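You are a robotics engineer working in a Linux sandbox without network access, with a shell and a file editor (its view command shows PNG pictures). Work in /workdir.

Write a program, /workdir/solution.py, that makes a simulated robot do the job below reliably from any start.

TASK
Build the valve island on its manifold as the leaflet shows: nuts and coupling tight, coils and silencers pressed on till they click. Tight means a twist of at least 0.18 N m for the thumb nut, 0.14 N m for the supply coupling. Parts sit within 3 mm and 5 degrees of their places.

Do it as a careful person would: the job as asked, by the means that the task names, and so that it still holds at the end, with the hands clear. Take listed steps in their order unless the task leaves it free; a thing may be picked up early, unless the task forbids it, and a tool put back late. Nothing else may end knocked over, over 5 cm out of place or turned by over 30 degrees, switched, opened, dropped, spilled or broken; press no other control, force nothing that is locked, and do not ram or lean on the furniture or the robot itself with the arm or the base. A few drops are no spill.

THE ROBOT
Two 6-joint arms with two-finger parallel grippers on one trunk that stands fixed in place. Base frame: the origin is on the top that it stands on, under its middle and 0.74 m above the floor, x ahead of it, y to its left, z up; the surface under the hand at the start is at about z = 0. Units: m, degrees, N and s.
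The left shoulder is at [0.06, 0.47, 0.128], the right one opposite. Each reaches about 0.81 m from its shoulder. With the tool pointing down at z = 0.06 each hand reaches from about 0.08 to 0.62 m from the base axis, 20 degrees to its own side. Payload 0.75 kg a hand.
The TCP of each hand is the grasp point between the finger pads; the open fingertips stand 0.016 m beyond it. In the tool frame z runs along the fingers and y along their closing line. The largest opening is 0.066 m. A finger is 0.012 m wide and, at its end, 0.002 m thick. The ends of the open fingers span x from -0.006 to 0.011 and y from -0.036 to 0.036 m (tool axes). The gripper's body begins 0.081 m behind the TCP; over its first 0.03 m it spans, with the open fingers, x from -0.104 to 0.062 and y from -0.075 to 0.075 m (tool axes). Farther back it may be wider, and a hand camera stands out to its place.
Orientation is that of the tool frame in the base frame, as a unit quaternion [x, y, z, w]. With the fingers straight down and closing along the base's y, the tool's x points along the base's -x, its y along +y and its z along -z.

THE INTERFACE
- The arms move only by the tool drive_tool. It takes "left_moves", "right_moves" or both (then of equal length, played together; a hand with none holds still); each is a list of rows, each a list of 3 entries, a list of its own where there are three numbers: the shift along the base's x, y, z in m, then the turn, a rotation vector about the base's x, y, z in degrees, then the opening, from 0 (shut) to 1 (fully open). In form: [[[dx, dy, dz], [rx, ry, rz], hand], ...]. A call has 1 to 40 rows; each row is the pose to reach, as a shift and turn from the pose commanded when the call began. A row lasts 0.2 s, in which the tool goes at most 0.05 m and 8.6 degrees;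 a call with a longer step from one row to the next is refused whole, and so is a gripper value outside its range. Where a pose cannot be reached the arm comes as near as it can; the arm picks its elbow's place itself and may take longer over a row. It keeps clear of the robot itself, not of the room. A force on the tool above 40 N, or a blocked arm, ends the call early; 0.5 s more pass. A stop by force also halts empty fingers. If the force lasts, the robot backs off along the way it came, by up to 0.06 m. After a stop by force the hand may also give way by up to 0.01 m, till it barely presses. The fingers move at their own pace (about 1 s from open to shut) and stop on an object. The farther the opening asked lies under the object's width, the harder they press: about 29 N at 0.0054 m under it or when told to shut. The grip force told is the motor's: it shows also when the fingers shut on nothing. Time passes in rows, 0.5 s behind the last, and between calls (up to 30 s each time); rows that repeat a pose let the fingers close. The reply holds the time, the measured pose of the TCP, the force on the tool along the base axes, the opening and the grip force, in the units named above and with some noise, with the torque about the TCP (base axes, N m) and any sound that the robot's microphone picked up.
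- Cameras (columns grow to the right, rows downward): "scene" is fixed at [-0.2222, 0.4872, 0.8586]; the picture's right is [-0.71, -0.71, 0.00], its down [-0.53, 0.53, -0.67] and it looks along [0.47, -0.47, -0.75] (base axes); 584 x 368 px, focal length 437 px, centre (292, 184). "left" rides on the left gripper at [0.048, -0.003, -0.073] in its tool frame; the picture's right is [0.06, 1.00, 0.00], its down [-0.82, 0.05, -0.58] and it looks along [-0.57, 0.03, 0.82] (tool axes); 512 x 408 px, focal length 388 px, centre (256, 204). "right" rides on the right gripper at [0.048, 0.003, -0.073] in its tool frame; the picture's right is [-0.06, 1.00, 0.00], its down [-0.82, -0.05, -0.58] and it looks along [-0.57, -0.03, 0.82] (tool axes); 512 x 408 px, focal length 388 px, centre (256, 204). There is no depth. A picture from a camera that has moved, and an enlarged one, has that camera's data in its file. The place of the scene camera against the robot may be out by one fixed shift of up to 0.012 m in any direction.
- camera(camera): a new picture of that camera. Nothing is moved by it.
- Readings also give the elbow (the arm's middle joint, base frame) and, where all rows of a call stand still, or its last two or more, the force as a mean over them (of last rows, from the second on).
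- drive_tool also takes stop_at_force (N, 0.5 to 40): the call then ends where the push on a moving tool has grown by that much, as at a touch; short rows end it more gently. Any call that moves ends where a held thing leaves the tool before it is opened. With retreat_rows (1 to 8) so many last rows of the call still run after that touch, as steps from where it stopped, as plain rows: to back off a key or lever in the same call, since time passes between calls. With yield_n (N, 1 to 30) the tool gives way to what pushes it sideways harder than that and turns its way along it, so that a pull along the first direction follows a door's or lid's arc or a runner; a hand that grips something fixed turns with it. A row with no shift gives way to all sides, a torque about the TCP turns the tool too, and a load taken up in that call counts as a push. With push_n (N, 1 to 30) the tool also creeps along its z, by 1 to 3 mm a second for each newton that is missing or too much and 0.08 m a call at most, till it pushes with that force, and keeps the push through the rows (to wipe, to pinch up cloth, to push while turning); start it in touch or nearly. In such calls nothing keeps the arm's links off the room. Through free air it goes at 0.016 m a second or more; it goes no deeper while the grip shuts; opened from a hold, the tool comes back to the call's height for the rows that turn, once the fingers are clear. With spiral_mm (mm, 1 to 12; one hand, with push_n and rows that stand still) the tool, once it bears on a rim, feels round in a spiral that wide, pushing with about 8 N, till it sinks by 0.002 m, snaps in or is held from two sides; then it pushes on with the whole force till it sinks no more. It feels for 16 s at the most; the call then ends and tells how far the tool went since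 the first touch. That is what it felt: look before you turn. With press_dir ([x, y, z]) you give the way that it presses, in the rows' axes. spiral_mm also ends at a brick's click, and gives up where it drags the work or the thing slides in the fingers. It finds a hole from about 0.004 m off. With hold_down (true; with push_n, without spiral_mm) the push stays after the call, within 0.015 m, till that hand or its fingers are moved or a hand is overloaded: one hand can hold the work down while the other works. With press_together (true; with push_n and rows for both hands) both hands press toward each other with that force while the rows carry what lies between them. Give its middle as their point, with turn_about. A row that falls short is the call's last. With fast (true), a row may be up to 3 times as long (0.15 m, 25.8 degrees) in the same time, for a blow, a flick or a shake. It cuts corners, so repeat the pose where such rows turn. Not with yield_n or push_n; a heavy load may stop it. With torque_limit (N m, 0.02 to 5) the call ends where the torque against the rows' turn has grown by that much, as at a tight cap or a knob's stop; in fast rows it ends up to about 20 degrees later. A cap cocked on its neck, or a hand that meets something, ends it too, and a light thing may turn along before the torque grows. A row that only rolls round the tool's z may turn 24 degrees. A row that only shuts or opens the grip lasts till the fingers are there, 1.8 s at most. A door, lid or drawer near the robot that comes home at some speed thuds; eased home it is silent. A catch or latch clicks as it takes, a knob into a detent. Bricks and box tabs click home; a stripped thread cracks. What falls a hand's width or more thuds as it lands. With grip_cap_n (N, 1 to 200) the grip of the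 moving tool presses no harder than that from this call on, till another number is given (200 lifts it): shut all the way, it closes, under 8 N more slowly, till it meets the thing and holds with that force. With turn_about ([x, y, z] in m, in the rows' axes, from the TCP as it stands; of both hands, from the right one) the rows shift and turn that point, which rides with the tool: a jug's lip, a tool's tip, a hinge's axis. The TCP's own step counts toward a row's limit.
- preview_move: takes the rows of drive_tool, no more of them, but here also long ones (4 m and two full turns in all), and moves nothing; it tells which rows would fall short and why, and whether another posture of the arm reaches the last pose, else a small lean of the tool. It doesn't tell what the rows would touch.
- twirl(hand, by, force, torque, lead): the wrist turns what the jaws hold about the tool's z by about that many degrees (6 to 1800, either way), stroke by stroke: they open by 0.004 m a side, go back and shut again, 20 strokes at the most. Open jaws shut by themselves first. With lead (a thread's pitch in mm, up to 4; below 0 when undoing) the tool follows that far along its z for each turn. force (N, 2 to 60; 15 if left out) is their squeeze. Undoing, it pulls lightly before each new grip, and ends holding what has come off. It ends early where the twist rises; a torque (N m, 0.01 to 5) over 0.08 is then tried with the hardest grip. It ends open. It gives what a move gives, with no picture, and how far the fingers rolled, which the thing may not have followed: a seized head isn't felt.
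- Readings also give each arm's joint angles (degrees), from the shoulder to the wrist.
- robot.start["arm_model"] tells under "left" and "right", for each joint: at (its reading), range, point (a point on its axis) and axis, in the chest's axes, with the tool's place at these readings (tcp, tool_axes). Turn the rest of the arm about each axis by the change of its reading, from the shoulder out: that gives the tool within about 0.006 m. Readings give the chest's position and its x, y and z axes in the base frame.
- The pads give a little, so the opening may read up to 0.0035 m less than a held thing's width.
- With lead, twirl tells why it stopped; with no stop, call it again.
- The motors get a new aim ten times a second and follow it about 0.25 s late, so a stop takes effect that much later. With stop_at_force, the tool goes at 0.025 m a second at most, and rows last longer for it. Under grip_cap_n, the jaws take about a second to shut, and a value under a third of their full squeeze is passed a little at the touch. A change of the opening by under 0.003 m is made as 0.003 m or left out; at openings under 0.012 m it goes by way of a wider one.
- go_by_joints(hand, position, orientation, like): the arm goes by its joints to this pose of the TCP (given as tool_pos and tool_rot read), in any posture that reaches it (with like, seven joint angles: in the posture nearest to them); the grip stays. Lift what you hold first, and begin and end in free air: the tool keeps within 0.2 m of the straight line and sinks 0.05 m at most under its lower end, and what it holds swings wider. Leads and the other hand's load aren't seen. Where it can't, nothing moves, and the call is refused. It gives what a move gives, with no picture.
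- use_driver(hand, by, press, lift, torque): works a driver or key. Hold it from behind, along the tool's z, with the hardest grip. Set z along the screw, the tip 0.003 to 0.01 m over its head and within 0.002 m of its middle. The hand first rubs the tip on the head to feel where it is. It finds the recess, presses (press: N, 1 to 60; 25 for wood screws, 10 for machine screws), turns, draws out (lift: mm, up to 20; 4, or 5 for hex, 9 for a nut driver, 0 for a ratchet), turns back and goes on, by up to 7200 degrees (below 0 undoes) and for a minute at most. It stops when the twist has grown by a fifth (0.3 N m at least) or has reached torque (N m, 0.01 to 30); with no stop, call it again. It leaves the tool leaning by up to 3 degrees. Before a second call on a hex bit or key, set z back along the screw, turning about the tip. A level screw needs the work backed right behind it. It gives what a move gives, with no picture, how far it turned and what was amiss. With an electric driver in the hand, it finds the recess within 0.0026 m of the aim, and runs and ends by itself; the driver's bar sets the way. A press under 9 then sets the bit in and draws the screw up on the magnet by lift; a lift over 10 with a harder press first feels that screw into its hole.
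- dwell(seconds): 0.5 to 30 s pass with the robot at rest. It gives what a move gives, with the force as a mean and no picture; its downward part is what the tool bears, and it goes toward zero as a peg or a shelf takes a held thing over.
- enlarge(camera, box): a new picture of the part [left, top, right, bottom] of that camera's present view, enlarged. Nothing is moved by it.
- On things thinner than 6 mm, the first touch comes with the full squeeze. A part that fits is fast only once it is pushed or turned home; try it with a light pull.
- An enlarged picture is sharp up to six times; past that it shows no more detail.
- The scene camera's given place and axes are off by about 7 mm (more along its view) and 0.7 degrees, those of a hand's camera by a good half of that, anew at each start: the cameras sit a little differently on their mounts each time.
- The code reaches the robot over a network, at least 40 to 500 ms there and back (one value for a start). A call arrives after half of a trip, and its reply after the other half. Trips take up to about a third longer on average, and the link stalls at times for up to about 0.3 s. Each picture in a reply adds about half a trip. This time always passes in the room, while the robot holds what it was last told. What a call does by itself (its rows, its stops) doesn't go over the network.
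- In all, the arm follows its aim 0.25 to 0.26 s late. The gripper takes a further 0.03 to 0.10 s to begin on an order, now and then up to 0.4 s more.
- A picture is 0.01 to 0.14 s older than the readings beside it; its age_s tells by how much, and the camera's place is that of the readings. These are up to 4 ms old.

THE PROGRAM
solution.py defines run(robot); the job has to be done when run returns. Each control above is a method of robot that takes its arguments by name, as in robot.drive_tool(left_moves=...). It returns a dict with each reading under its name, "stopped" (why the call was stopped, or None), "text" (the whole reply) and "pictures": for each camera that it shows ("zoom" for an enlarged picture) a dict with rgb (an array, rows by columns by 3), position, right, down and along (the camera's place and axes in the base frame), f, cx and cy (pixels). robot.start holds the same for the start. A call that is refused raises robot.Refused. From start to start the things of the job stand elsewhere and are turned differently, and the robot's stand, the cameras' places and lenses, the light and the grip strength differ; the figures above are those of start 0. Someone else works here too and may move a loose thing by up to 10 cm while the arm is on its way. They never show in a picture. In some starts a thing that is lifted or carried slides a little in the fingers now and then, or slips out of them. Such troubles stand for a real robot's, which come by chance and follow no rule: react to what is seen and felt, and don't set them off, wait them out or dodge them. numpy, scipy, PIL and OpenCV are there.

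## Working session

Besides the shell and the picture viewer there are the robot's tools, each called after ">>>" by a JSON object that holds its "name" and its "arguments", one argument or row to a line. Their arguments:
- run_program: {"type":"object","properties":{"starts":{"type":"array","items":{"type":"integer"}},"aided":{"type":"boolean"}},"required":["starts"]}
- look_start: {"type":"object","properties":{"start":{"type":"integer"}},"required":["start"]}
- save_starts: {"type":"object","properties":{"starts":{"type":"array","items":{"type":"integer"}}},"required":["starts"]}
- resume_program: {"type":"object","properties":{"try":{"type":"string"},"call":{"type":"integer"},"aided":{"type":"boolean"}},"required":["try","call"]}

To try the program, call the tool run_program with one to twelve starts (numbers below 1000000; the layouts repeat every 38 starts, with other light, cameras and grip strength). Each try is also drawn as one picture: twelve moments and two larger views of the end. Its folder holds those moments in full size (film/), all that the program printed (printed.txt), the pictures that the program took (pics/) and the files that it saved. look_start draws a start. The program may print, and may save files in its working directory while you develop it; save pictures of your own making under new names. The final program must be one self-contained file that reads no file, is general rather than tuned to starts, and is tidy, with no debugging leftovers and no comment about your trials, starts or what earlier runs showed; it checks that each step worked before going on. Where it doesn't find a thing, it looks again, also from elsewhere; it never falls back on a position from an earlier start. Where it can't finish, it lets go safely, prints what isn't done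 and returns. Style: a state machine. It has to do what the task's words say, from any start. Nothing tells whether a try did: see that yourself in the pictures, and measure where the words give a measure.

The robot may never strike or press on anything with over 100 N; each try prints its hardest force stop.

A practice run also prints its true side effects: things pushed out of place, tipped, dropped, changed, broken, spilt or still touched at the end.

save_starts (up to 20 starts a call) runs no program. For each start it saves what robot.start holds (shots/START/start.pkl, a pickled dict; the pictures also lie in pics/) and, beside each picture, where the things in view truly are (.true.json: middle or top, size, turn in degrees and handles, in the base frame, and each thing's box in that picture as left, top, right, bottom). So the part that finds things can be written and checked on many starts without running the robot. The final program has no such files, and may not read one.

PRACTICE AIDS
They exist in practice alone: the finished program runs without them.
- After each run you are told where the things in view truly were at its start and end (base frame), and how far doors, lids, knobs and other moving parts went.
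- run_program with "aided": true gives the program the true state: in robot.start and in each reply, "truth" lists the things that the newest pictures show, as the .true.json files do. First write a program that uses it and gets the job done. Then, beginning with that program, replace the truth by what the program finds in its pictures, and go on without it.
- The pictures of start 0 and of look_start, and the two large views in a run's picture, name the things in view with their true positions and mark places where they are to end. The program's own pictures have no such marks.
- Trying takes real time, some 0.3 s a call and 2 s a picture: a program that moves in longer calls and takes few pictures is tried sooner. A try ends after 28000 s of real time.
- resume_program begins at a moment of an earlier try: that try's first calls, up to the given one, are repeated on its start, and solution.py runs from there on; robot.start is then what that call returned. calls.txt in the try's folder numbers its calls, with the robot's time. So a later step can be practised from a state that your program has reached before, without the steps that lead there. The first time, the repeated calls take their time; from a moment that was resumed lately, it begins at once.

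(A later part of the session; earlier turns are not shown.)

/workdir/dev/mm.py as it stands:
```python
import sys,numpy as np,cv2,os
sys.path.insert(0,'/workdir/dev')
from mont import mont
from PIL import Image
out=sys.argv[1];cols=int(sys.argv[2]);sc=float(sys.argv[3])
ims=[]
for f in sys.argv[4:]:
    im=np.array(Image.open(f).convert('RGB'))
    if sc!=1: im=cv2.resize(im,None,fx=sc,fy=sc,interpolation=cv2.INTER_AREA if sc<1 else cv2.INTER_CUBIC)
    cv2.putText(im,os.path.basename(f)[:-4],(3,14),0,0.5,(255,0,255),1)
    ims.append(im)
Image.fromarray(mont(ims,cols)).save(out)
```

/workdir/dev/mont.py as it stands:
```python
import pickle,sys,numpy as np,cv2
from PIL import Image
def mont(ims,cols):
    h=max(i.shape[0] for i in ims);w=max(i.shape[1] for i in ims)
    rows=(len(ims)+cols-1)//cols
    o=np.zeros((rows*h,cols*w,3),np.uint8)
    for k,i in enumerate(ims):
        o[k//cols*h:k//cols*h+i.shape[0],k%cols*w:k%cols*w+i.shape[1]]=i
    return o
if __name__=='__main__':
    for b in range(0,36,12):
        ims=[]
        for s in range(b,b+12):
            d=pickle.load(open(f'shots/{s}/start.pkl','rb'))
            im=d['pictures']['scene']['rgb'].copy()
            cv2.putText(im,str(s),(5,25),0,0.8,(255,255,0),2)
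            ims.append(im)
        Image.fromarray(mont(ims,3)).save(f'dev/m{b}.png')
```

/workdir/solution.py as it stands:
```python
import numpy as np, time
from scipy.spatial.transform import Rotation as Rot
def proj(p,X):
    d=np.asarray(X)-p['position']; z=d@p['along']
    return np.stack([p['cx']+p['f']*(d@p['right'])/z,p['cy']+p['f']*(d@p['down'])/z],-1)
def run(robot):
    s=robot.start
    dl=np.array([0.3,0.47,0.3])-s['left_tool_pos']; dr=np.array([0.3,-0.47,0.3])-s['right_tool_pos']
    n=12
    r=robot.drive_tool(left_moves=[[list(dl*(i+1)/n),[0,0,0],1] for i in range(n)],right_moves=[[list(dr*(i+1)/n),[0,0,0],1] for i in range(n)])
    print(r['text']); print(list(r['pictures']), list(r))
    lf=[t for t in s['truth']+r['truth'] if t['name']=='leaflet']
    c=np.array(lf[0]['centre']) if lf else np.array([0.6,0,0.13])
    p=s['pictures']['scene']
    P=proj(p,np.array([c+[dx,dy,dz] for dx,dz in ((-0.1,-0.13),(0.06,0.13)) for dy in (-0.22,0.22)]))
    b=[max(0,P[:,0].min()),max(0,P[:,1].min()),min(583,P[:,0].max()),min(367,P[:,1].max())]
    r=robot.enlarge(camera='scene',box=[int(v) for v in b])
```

View /workdir/dev/a.png

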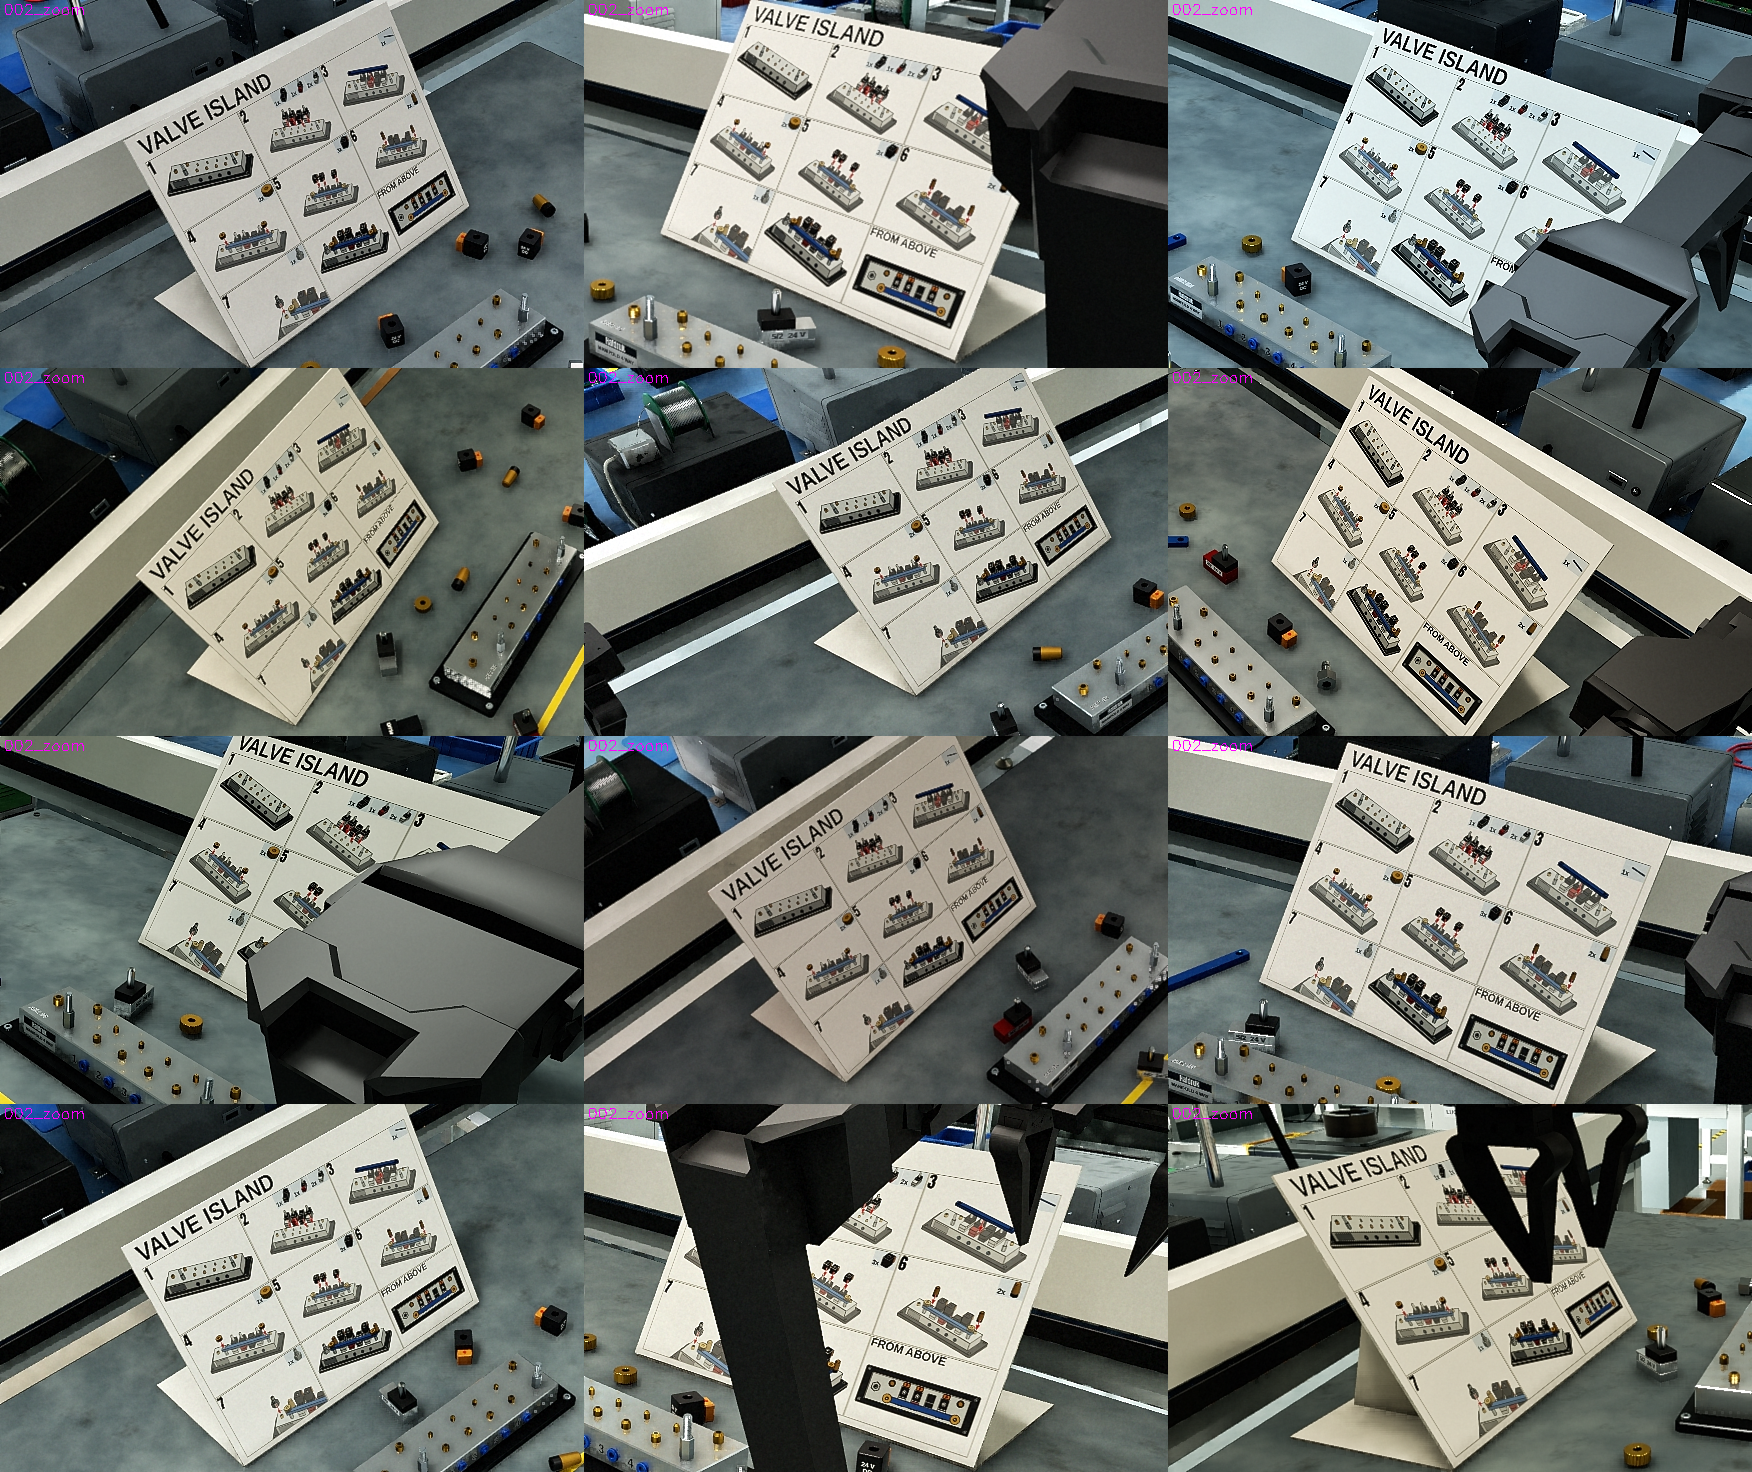

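```bash
cd /workdir; cat > dev/x0.py <<'E'
import numpy as np, time, pickle, cv2
from scipy.spatial.transform import Rotation as Rot
DOWN=np.array([[-1.,0,0],[0,1,0],[0,0,-1]])
def rz(d): return Rot.from_euler('z',d,degrees=True).as_matrix()
def ry(d): return Rot.from_euler('y',d,degrees=True).as_matrix()
def rx(d): return Rot.from_euler('x',d,degrees=True).as_matrix()
def proj(p,X):
    d=np.asarray(X)-p['position']; z=d@p['along']
    return np.stack([p['cx']+p['f']*(d@p['right'])/z,p['cy']+p['f']*(d@p['down'])/z],-1)
class Bot:
    def __init__(s,robot):
        s.r=robot; s.last=robot.start; s.log=[]; s.n=0; s.open={'left':1.,'right':1.}; s.npic=0
        s.rec('start',{},robot.start,0)
    def rec(s,name,kw,r,dt):
        e={k:v for k,v in r.items() if k!='pictures'}
        e['pictures']={c:{k:v for k,v in p.items() if k!='rgb'} for c,p in r.get('pictures',{}).items()}
        if name!='start' and e['pictures']: s.npic+=1
        s.log.append(dict(name=name,kw=kw,r=e,n=s.n,pic=s.npic,dt=dt,state={k:v for k,v in s.last.items() if k not in('pictures','text','truth','arm_model')}))
    def call(s,name,**kw):
        t=time.time(); s.n+=1
        r=getattr(s.r,name)(**kw)
        if 'left_tool_pos' in r: s.last=r
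        s.rec(name,kw,r,time.time()-t)
        return r
    def save(s): pickle.dump(s.log,open('log.pkl','wb'))
    def pose(s,h): return np.array(s.last[h+'_tool_pos']),Rot.from_quat(s.last[h+'_tool_rot']).as_matrix()
    def rel(s,h,d,w=(0,0,0),op=None,step=0.03,astep=7,hold=0,**kw):
        if op is not None: s.open[h]=op
        d=np.array(d,float);w=np.array(w,float)
        n=int(max(1,np.ceil(np.linalg.norm(d)/step),np.ceil(np.linalg.norm(w)/astep)))
        rows=[[(d*(i+1)/n).tolist(),(w*(i+1)/n).tolist(),s.open[h]] for i in range(n)]
        rows+=[rows[-1]]*hold
        return s.call('drive_tool',**{h+'_moves':rows},**kw)
    def go(s,h,p,R=None,**kw):
        p0,R0=s.pose(h)
        w=Rot.from_matrix(R@R0.T).as_rotvec(degrees=True) if R is not None else np.zeros(3)
        return s.rel(h,np.array(p)-p0,w,**kw)
    def cam(s,h): 
        r=s.call('camera',camera=h); return r['pictures'][h]
    def zoom(s,h,box): return s.call('enlarge',camera=h,box=[int(round(v)) for v in box])['pictures']['zoom']
    def zoom_at(s,h,p,X,k):
        u=proj(p,X); H,W=p['rgb'].shape[:2]; w,hh=W/k,H/k
        x=np.clip(u[0]-w/2,0,W-w);y=np.clip(u[1]-hh/2,0,H-hh)
        return s.zoom(h,[x,y,x+w,y+hh])
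CAMP=np.array([0.048,0,-0.073]); CAMA=np.array([-0.57,0,0.82])
def aim(X,R,dist):
    "tool position such that the camera looks at X from dist"
    return np.array(X)-R@(CAMP+CAMA*dist)
E
cat > dev/e1.py <<'E'
def run(robot):
    b=Bot(robot); T=robot.start['truth']
    try:
        b.go('right',[0.3,-0.47,0.25])
        h='left'
        # parts seen from the left hand
        for t in T:
            c=np.array(t['centre'])
            if t['name'] in('leaflet',) or c[1]<0.1: continue
            for yaw,pitch in ((-30,0),(-30,25)):
                R=rz(yaw)@ry(pitch)@DOWN
                p=aim(c,R,0.19)
                b.go(h,p,R); im=b.cam(h); b.zoom_at(h,im,c,2.5)
        b.go(h,[0.3,0.47,0.25],DOWN)
        h='right'
        for t in T:
            c=np.array(t['centre'])
            if t['name'] in('leaflet',) or c[1]>-0.15: continue
            for yaw,pitch in ((30,0),(30,25)):
                R=rz(yaw)@ry(pitch)@DOWN
                p=aim(c,R,0.19)
                b.go(h,p,R); im=b.cam(h); b.zoom_at(h,im,c,3)
    finally: b.save()
E
cat dev/x0.py dev/e1.py > solution.py
```

```text
(no output)
```

>>> {"name": "run_program", "arguments": {
  "starts": [0],
  "aided": true
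}}

```text
start 0: the program ran to its end; ended at 48 s after 62 calls; force stops 0; side effects: none; picture: runs/006_start0/film.png
truly, at the start (base frame, m): silver air valve middle [0.202, 0.279, 0.03], turned 173.0 degrees; red air valve middle [0.282, 0.197, 0.03], turned 130.0 degrees; silver air valve middle [0.132, -0.086, 0.03], turned -121.0 degrees; blanking block middle [0.432, 0.22, 0.015], turned -137.0 degrees; clamp bar middle [0.301, 0.395, 0.005], turned -156.0 degrees; thumb nut middle [0.458, 0.155, 0.008], turned -27.0 degrees; thumb nut middle [0.423, 0.052, 0.008], turned -139.0 degrees; solenoid coil middle [0.404, -0.064, 0.014], turned -114.0 degrees; solenoid coil middle [0.443, -0.256, 0.014], turned -73.0 degrees; solenoid coil middle [0.387, -0.316, 0.014], turned -163.0 degrees; exhaust silencer middle [0.431, -0.395, 0.009], turned -20.0 degrees; exhaust silencer middle [0.235, -0.524, 0.009], turned -95.0 degrees; supply coupling middle [0.185, -0.179, 0.012], turned -45.0 degrees; leaflet middle [0.593, -0.107, 0.133], turned -86.0 degrees
truly, at the end (base frame, m): silver air valve middle [0.202, 0.279, 0.03], turned 173.0 degrees; red air valve middle [0.282, 0.197, 0.03], turned 130.0 degrees; silver air valve middle [0.132, -0.086, 0.03], turned -121.0 degrees; blanking block middle [0.432, 0.22, 0.015], turned -137.0 degrees; clamp bar middle [0.301, 0.395, 0.005], turned -156.0 degrees; thumb nut middle [0.458, 0.155, 0.008], turned -27.0 degrees; thumb nut middle [0.423, 0.052, 0.008], turned -139.0 degrees; solenoid coil middle [0.404, -0.064, 0.014], turned -114.0 degrees; solenoid coil middle [0.443, -0.256, 0.014], turned -73.0 degrees; exhaust silencer middle [0.235, -0.524, 0.009], turned -95.0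 degrees; supply coupling middle [0.185, -0.179, 0.012], turned -45.0 degrees; leaflet middle [0.595, -0.108, 0.133], turned -87.0 degrees
```

```bash
cd /workdir; d=$(ls -d runs/* | tail -1); ls $d; ls $d/pics | wc -l; python3 - <<E
import pickle
L=pickle.load(open('$d/log.pkl','rb'))
for e in L[:8]: print(e['name'],e['dt'],e['pic'],list(e['r']))
print(L[3]['r']['text']);print(L[4]['r']['text'],L[4]['kw'],L[3]['r']['pictures'],L[4]['r']['pictures'])
E
python3 dev/mm.py dev/a.png 4 0.9 $(ls $d/pics/*zoom.png | head -12);python3 dev/mm.py dev/b.png 4 0.9 $(ls $d/pics/*zoom.png | tail -n +13)
```

```text
calls.txt
film
film.png
log.pkl
pics
printed.txt
solution.py
86
start 0 0 ['stopped', 'text', 'clock', 'left_tool_pos', 'left_tool_rot', 'left_force', 'left_torque', 'left_gripper_width', 'left_gripper_force', 'left_joint angles', 'left_elbow', 'right_tool_pos', 'right_tool_rot', 'right_force', 'right_torque', 'right_gripper_width', 'right_gripper_force', 'right_joint angles', 'right_elbow', 'chest position', 'chest axes', 'truth', 'arm_model', 'pictures']
drive_tool 1.5422475337982178 0 ['stopped', 'text', 'clock', 'left_tool_pos', 'left_tool_rot', 'left_force', 'left_torque', 'left_gripper_width', 'left_gripper_force', 'left_joint angles', 'left_elbow', 'right_tool_pos', 'right_tool_rot', 'right_force', 'right_torque', 'right_gripper_width', 'right_gripper_force', 'right_joint angles', 'right_elbow', "right joints allow a turn about the tool's z of", 'chest position', 'chest axes', 'truth', 'pictures']
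drive_tool 1.3592495918273926 0 ['stopped', 'text', 'clock', 'left_tool_pos', 'left_tool_rot', 'left_force', 'left_torque', 'left_gripper_width', 'left_gripper_force', 'left_joint angles', 'left_elbow', 'right_tool_pos', 'right_tool_rot', 'right_force', 'right_torque', 'right_gripper_width', 'right_gripper_force', 'right_joint angles', 'right_elbow', "left joints allow a turn about the tool's z of", 'chest position', 'chest axes', 'truth', 'pictures']
camera 0.5006198883056641 1 ['stopped', 'text', 'taken', 'truth', 'pictures']
enlarge 0.39251017570495605 2 ['stopped', 'text', '2.50 times; it has an f, cx and cy of its own', 'truth', 'pictures']
drive_tool 0.8535521030426025 2 ['stopped', 'text', 'clock', 'left_tool_pos', 'left_tool_rot', 'left_force', 'left_torque', 'left_gripper_width', 'left_gripper_force', 'left_joint angles', 'left_elbow', 'right_tool_pos', 'right_tool_rot', 'right_force', 'right_torque', 'right_gripper_width', 'right_gripper_force', 'right_joint angles', 'right_elbow', "left joints allow a turn about the tool's z of", 'chest position', 'chest axes', 'truth', 'pictures']
camera 0.431743860244751 3 ['stopped', 'text', 'taken', 'truth', 'pictures']
enlarge 0.3682582378387451 4 ['stopped', 'text', '2.50 times; it has an f, cx and cy of its own', 'truth', 'pictures']
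taken
2.50 times; it has an f, cx and cy of its own {'camera': 'left', 'box': [147, 115, 352, 278]} {'left': {'position': array([0.1058, 0.3306, 0.1925]), 'right': array([ 0.4424,  0.8969, -0.0023]), 'down': array([ 0.735 , -0.3611,  0.5739]), 'along': array([ 0.5138, -0.2554, -0.819 ]), 'f': 388.2, 'cx': 256.0, 'cy': 204.0, 'age_s': 0.037}} {'zoom': {'position': array([0.1057, 0.3307, 0.1923]), 'right': array([ 0.4428,  0.8967, -0.0022]), 'down': array([ 0.7349, -0.3615,  0.5738]), 'along': array([ 0.5137, -0.2556, -0.819 ]), 'f': 969.5, 'cx': 272.2, 'cy': 222.7, 'age_s': 0.03}}
```

View /workdir/dev/a.png

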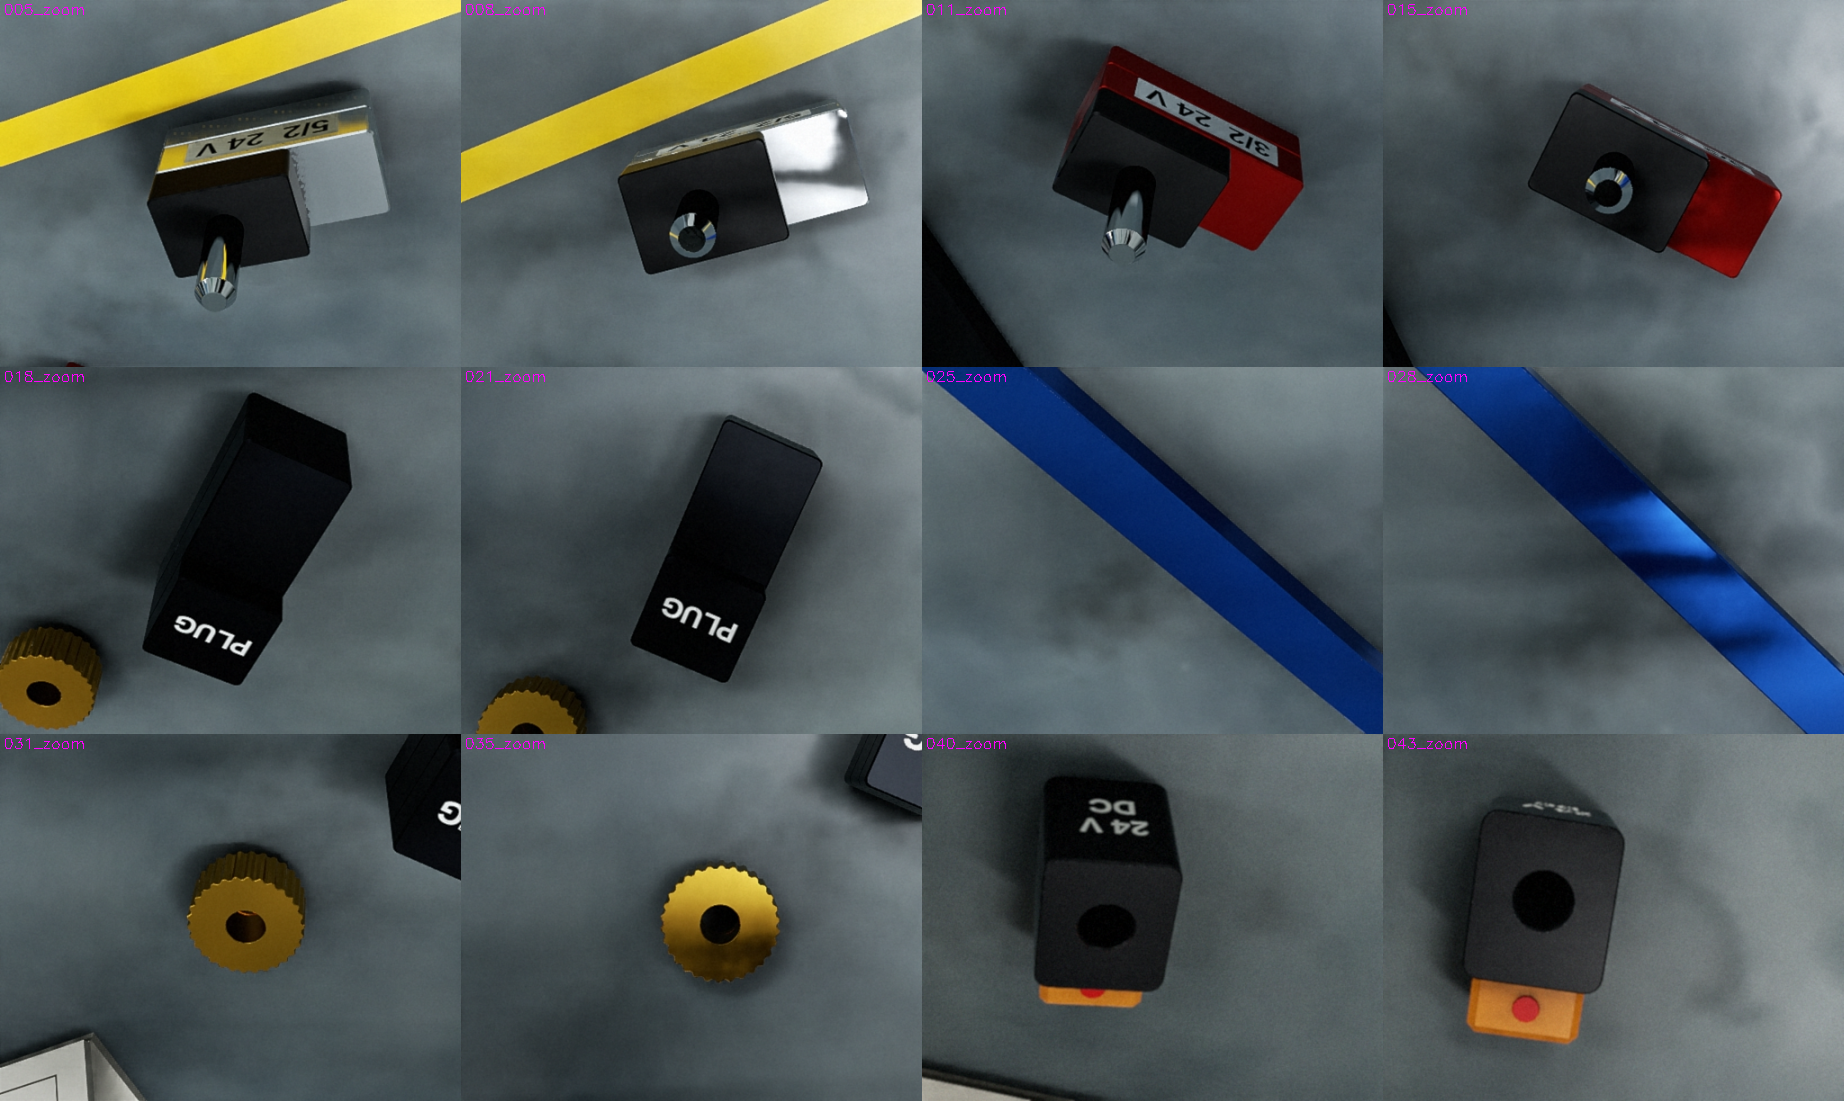

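View /workdir/dev/b.png

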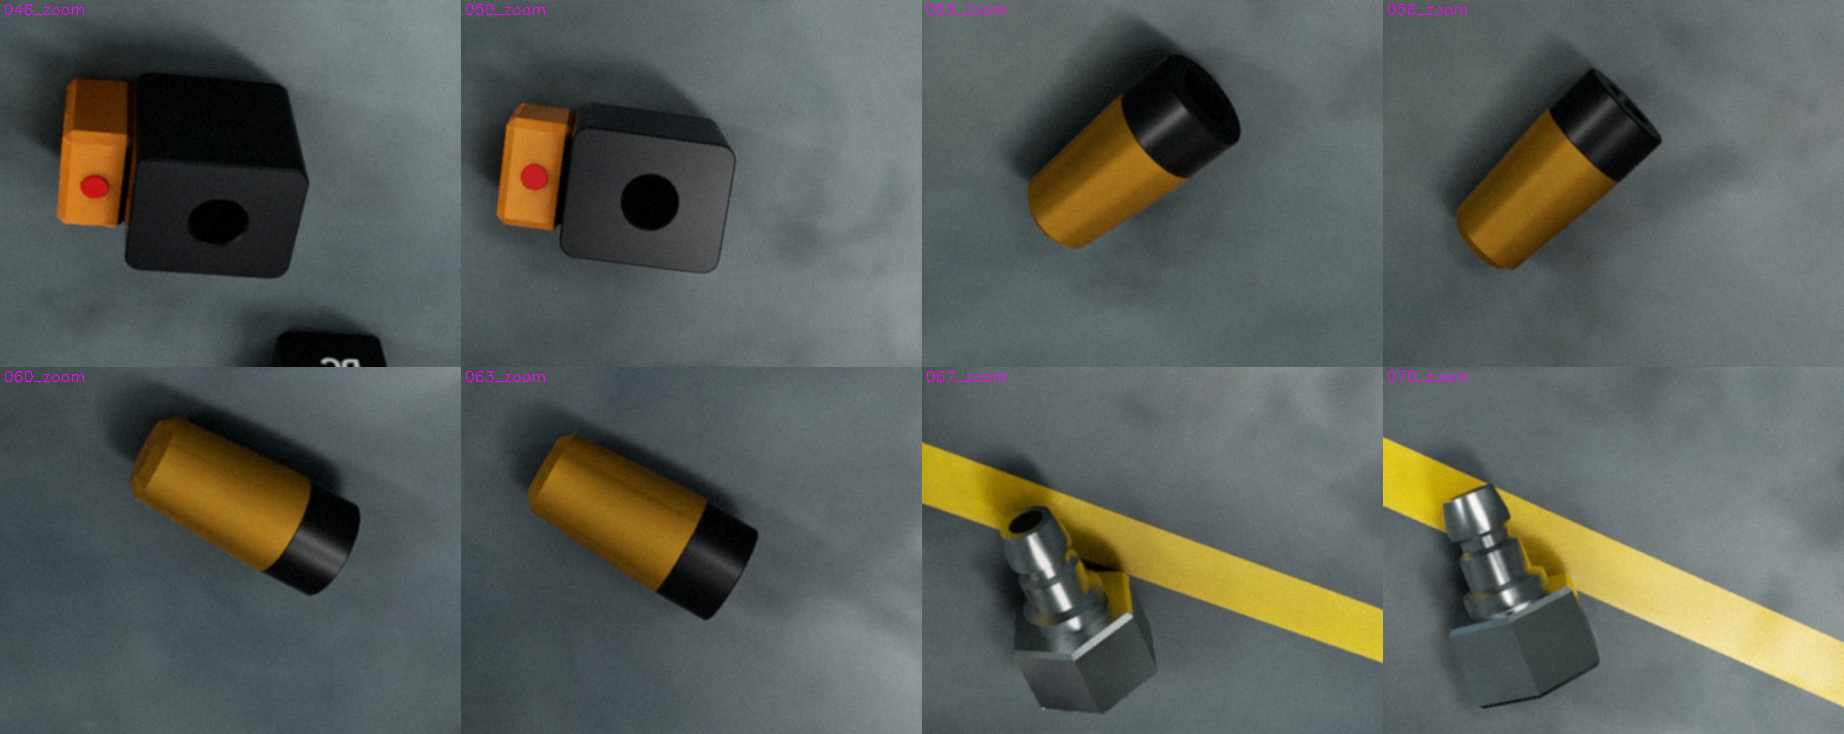

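```bash
cd /workdir; python3 - <<'E'
import pickle,numpy as np
d=pickle.load(open('shots/0/start.pkl','rb'))
def bp(p,u,v,z):
    r=p['along']+p['right']*(u-p['cx'])/p['f']+p['down']*(v-p['cy'])/p['f']
    return p['position']+r*(z-p['position'][2])/r[2]
p=d['pictures']['scene']
print(bp(p,297,180,0.035),bp(p,262,232,0.01),bp(p,240,212,0.01),bp(p,352,167,0.01))
print(bp(d['pictures']['right'],138,66,0.01),bp(d['pictures']['left'],224,55,0.01))
E
cat > dev/e2.py <<'E'
def run(robot):
    b=Bot(robot); T=robot.start['truth']
    C=np.array([0.29,-0.065,0.04])
    rng=np.random.default_rng(0)
    try:
        for h,sg in (('left',1),('right',-1)):
            o='right' if h=='left' else 'left'
            b.go(o,[0.3,-0.47*sg,0.25],DOWN)
            for yaw,pitch,roll,dist,dy in ((0,25,0,0.27,0),(0,0,0,0.27,0),(0,-15,0,0.27,0),(0,0,0,0.18,0.08),(0,0,0,0.18,-0.08),(0,0,0,0.16,0),(-45*sg,0,0,0.2,0),(-90*sg,0,0,0.2,0),(-90*sg,25,0,0.2,0),(-135*sg,0,0,0.2,0),(-170*sg,0,0,0.2,0),(-90*sg,0,0,0.2,0.05),(0,0,0,0.2,0),(45*sg,0,0,0.2,0),(90*sg,0,0,0.2,0),(0,0,20,0.2,0),(0,0,-20,0.2,0)):
                R=rz(yaw)@ry(pitch)@rx(roll)@DOWN
                c=C+[0,dy,0]
                p=aim(c,R,dist)
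                b.go(h,p,R,hold=2); im=b.cam(h); b.zoom_at(h,im,c,2)
            b.go(h,[0.3,0.47*sg,0.25],DOWN)
    finally: b.save()
E
cat dev/x0.py dev/e2.py > solution.py
```

```text
[ 0.30018632 -0.0517509   0.035     ] [0.25739446 0.10943368 0.01      ] [0.3402576  0.10725622 0.01      ] [ 0.24457073 -0.20702072  0.01      ]
[ 0.36069436 -0.23028322  0.01      ] [0.35584031 0.12078779 0.01      ]
```

```bash
cd /workdir; sed -i 's/C=np.array(\[0.29,-0.065,0.04\])/C=np.array([0.30,-0.05,0.04])/' dev/e2.py; cat dev/x0.py dev/e2.py > solution.py
```

```text
(no output)
```

>>> {"name": "run_program", "arguments": {
  "starts": [0,38],
  "aided": true
}}

```text
start 0: the program ran to its end; ended at 96 s after 106 calls; force stops 0; side effects: none; picture: runs/007_start0/film.png
truly, at the start (base frame, m): silver air valve middle [0.202, 0.279, 0.03], turned 173.0 degrees; red air valve middle [0.282, 0.197, 0.03], turned 130.0 degrees; silver air valve middle [0.132, -0.086, 0.03], turned -121.0 degrees; blanking block middle [0.432, 0.22, 0.015], turned -137.0 degrees; clamp bar middle [0.301, 0.395, 0.005], turned -156.0 degrees; thumb nut middle [0.458, 0.155, 0.008], turned -27.0 degrees; thumb nut middle [0.423, 0.052, 0.008], turned -139.0 degrees; solenoid coil middle [0.404, -0.064, 0.014], turned -114.0 degrees; solenoid coil middle [0.443, -0.256, 0.014], turned -73.0 degrees; solenoid coil middle [0.387, -0.316, 0.014], turned -163.0 degrees; exhaust silencer middle [0.431, -0.395, 0.009], turned -20.0 degrees; exhaust silencer middle [0.235, -0.524, 0.009], turned -95.0 degrees; supply coupling middle [0.185, -0.179, 0.012], turned -45.0 degrees; leaflet middle [0.593, -0.107, 0.133], turned -86.0 degrees
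truly, at the end (base frame, m): silver air valve middle [0.202, 0.279, 0.03], turned 173.0 degrees; red air valve middle [0.282, 0.197, 0.03], turned 130.0 degrees; silver air valve middle [0.132, -0.086, 0.03], turned -121.0 degrees; blanking block middle [0.432, 0.22, 0.015], turned -137.0 degrees; clamp bar middle [0.301, 0.395, 0.005], turned -156.0 degrees; thumb nut middle [0.458, 0.155, 0.008], turned -27.0 degrees; thumb nut middle [0.423, 0.052, 0.008], turned -139.0 degrees; solenoid coil middle [0.404, -0.064, 0.014], turned -114.0 degrees; solenoid coil middle [0.443, -0.256, 0.014], turned -73.0 degrees; solenoid coil middle [0.387, -0.316, 0.014], turned -163.0 degrees; exhaust silencer middle [0.431, -0.395, 0.009], turned -20.0 degrees; exhaust silencer middle [0.235, -0.524, 0.009], turned -95.0 degrees; supply coupling middle [0.185, -0.179, 0.012], turned -45.0 degrees

start 38: the program ran to its end; ended at 90 s after 106 calls; force stops 0; side effects: none; picture: runs/007_start38/film.png
truly, at the start (base frame, m): silver air valve middle [0.202, 0.279, 0.03], turned 173.0 degrees; red air valve middle [0.282, 0.197, 0.03], turned 130.0 degrees; silver air valve middle [0.132, -0.086, 0.03], turned -121.0 degrees; blanking block middle [0.432, 0.22, 0.015], turned -137.0 degrees; clamp bar middle [0.301, 0.395, 0.005], turned -156.0 degrees; thumb nut middle [0.458, 0.155, 0.008], turned -27.0 degrees; thumb nut middle [0.423, 0.052, 0.008], turned -139.0 degrees; solenoid coil middle [0.404, -0.064, 0.014], turned -114.0 degrees; solenoid coil middle [0.443, -0.256, 0.014], turned -73.0 degrees; solenoid coil middle [0.387, -0.316, 0.014], turned -163.0 degrees; exhaust silencer middle [0.431, -0.395, 0.009], turned -20.0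 degrees; exhaust silencer middle [0.235, -0.524, 0.009], turned -95.0 degrees; supply coupling middle [0.185, -0.179, 0.012], turned -45.0 degrees; leaflet middle [0.593, -0.107, 0.133], turned -86.0 degrees
truly, at the end (base frame, m): silver air valve middle [0.202, 0.279, 0.03], turned 173.0 degrees; red air valve middle [0.282, 0.197, 0.03], turned 130.0 degrees; silver air valve middle [0.132, -0.086, 0.03], turned -121.0 degrees; blanking block middle [0.432, 0.22, 0.015], turned -137.0 degrees; clamp bar middle [0.301, 0.395, 0.005], turned -156.0 degrees; thumb nut middle [0.458, 0.155, 0.008], turned -27.0 degrees; thumb nut middle [0.423, 0.052, 0.008], turned -139.0 degrees; solenoid coil middle [0.404, -0.064, 0.014], turned -114.0 degrees; solenoid coil middle [0.443, -0.256, 0.014], turned -73.0 degrees; solenoid coil middle [0.387, -0.316, 0.014], turned -163.0 degrees; exhaust silencer middle [0.431, -0.395, 0.009], turned -20.0 degrees; exhaust silencer middle [0.235, -0.524, 0.009], turned -95.0 degrees; supply coupling middle [0.185, -0.179, 0.012], turned -45.0 degrees
```

```bash
cd /workdir; d=runs/007_start0; python3 dev/mm.py dev/a.png 4 0.9 $(ls $d/pics/*_left.png | head -13 | tail -12);python3 dev/mm.py dev/b.png 4 0.9 $(ls $d/pics/*zoom.png | head -12); ls $d/pics | head -30
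```

```text
000_left.json
000_left.png
000_right.json
000_right.png
000_scene.json
000_scene.png
003_left.json
003_left.png
004_zoom.json
004_zoom.png
007_left.json
007_left.png
008_zoom.json
008_zoom.png
010_left.json
010_left.png
011_zoom.json
011_zoom.png
013_left.json
013_left.png
014_zoom.json
014_zoom.png
017_left.json
017_left.png
018_zoom.json
018_zoom.png
020_left.json
020_left.png
021_zoom.json
021_zoom.png
```

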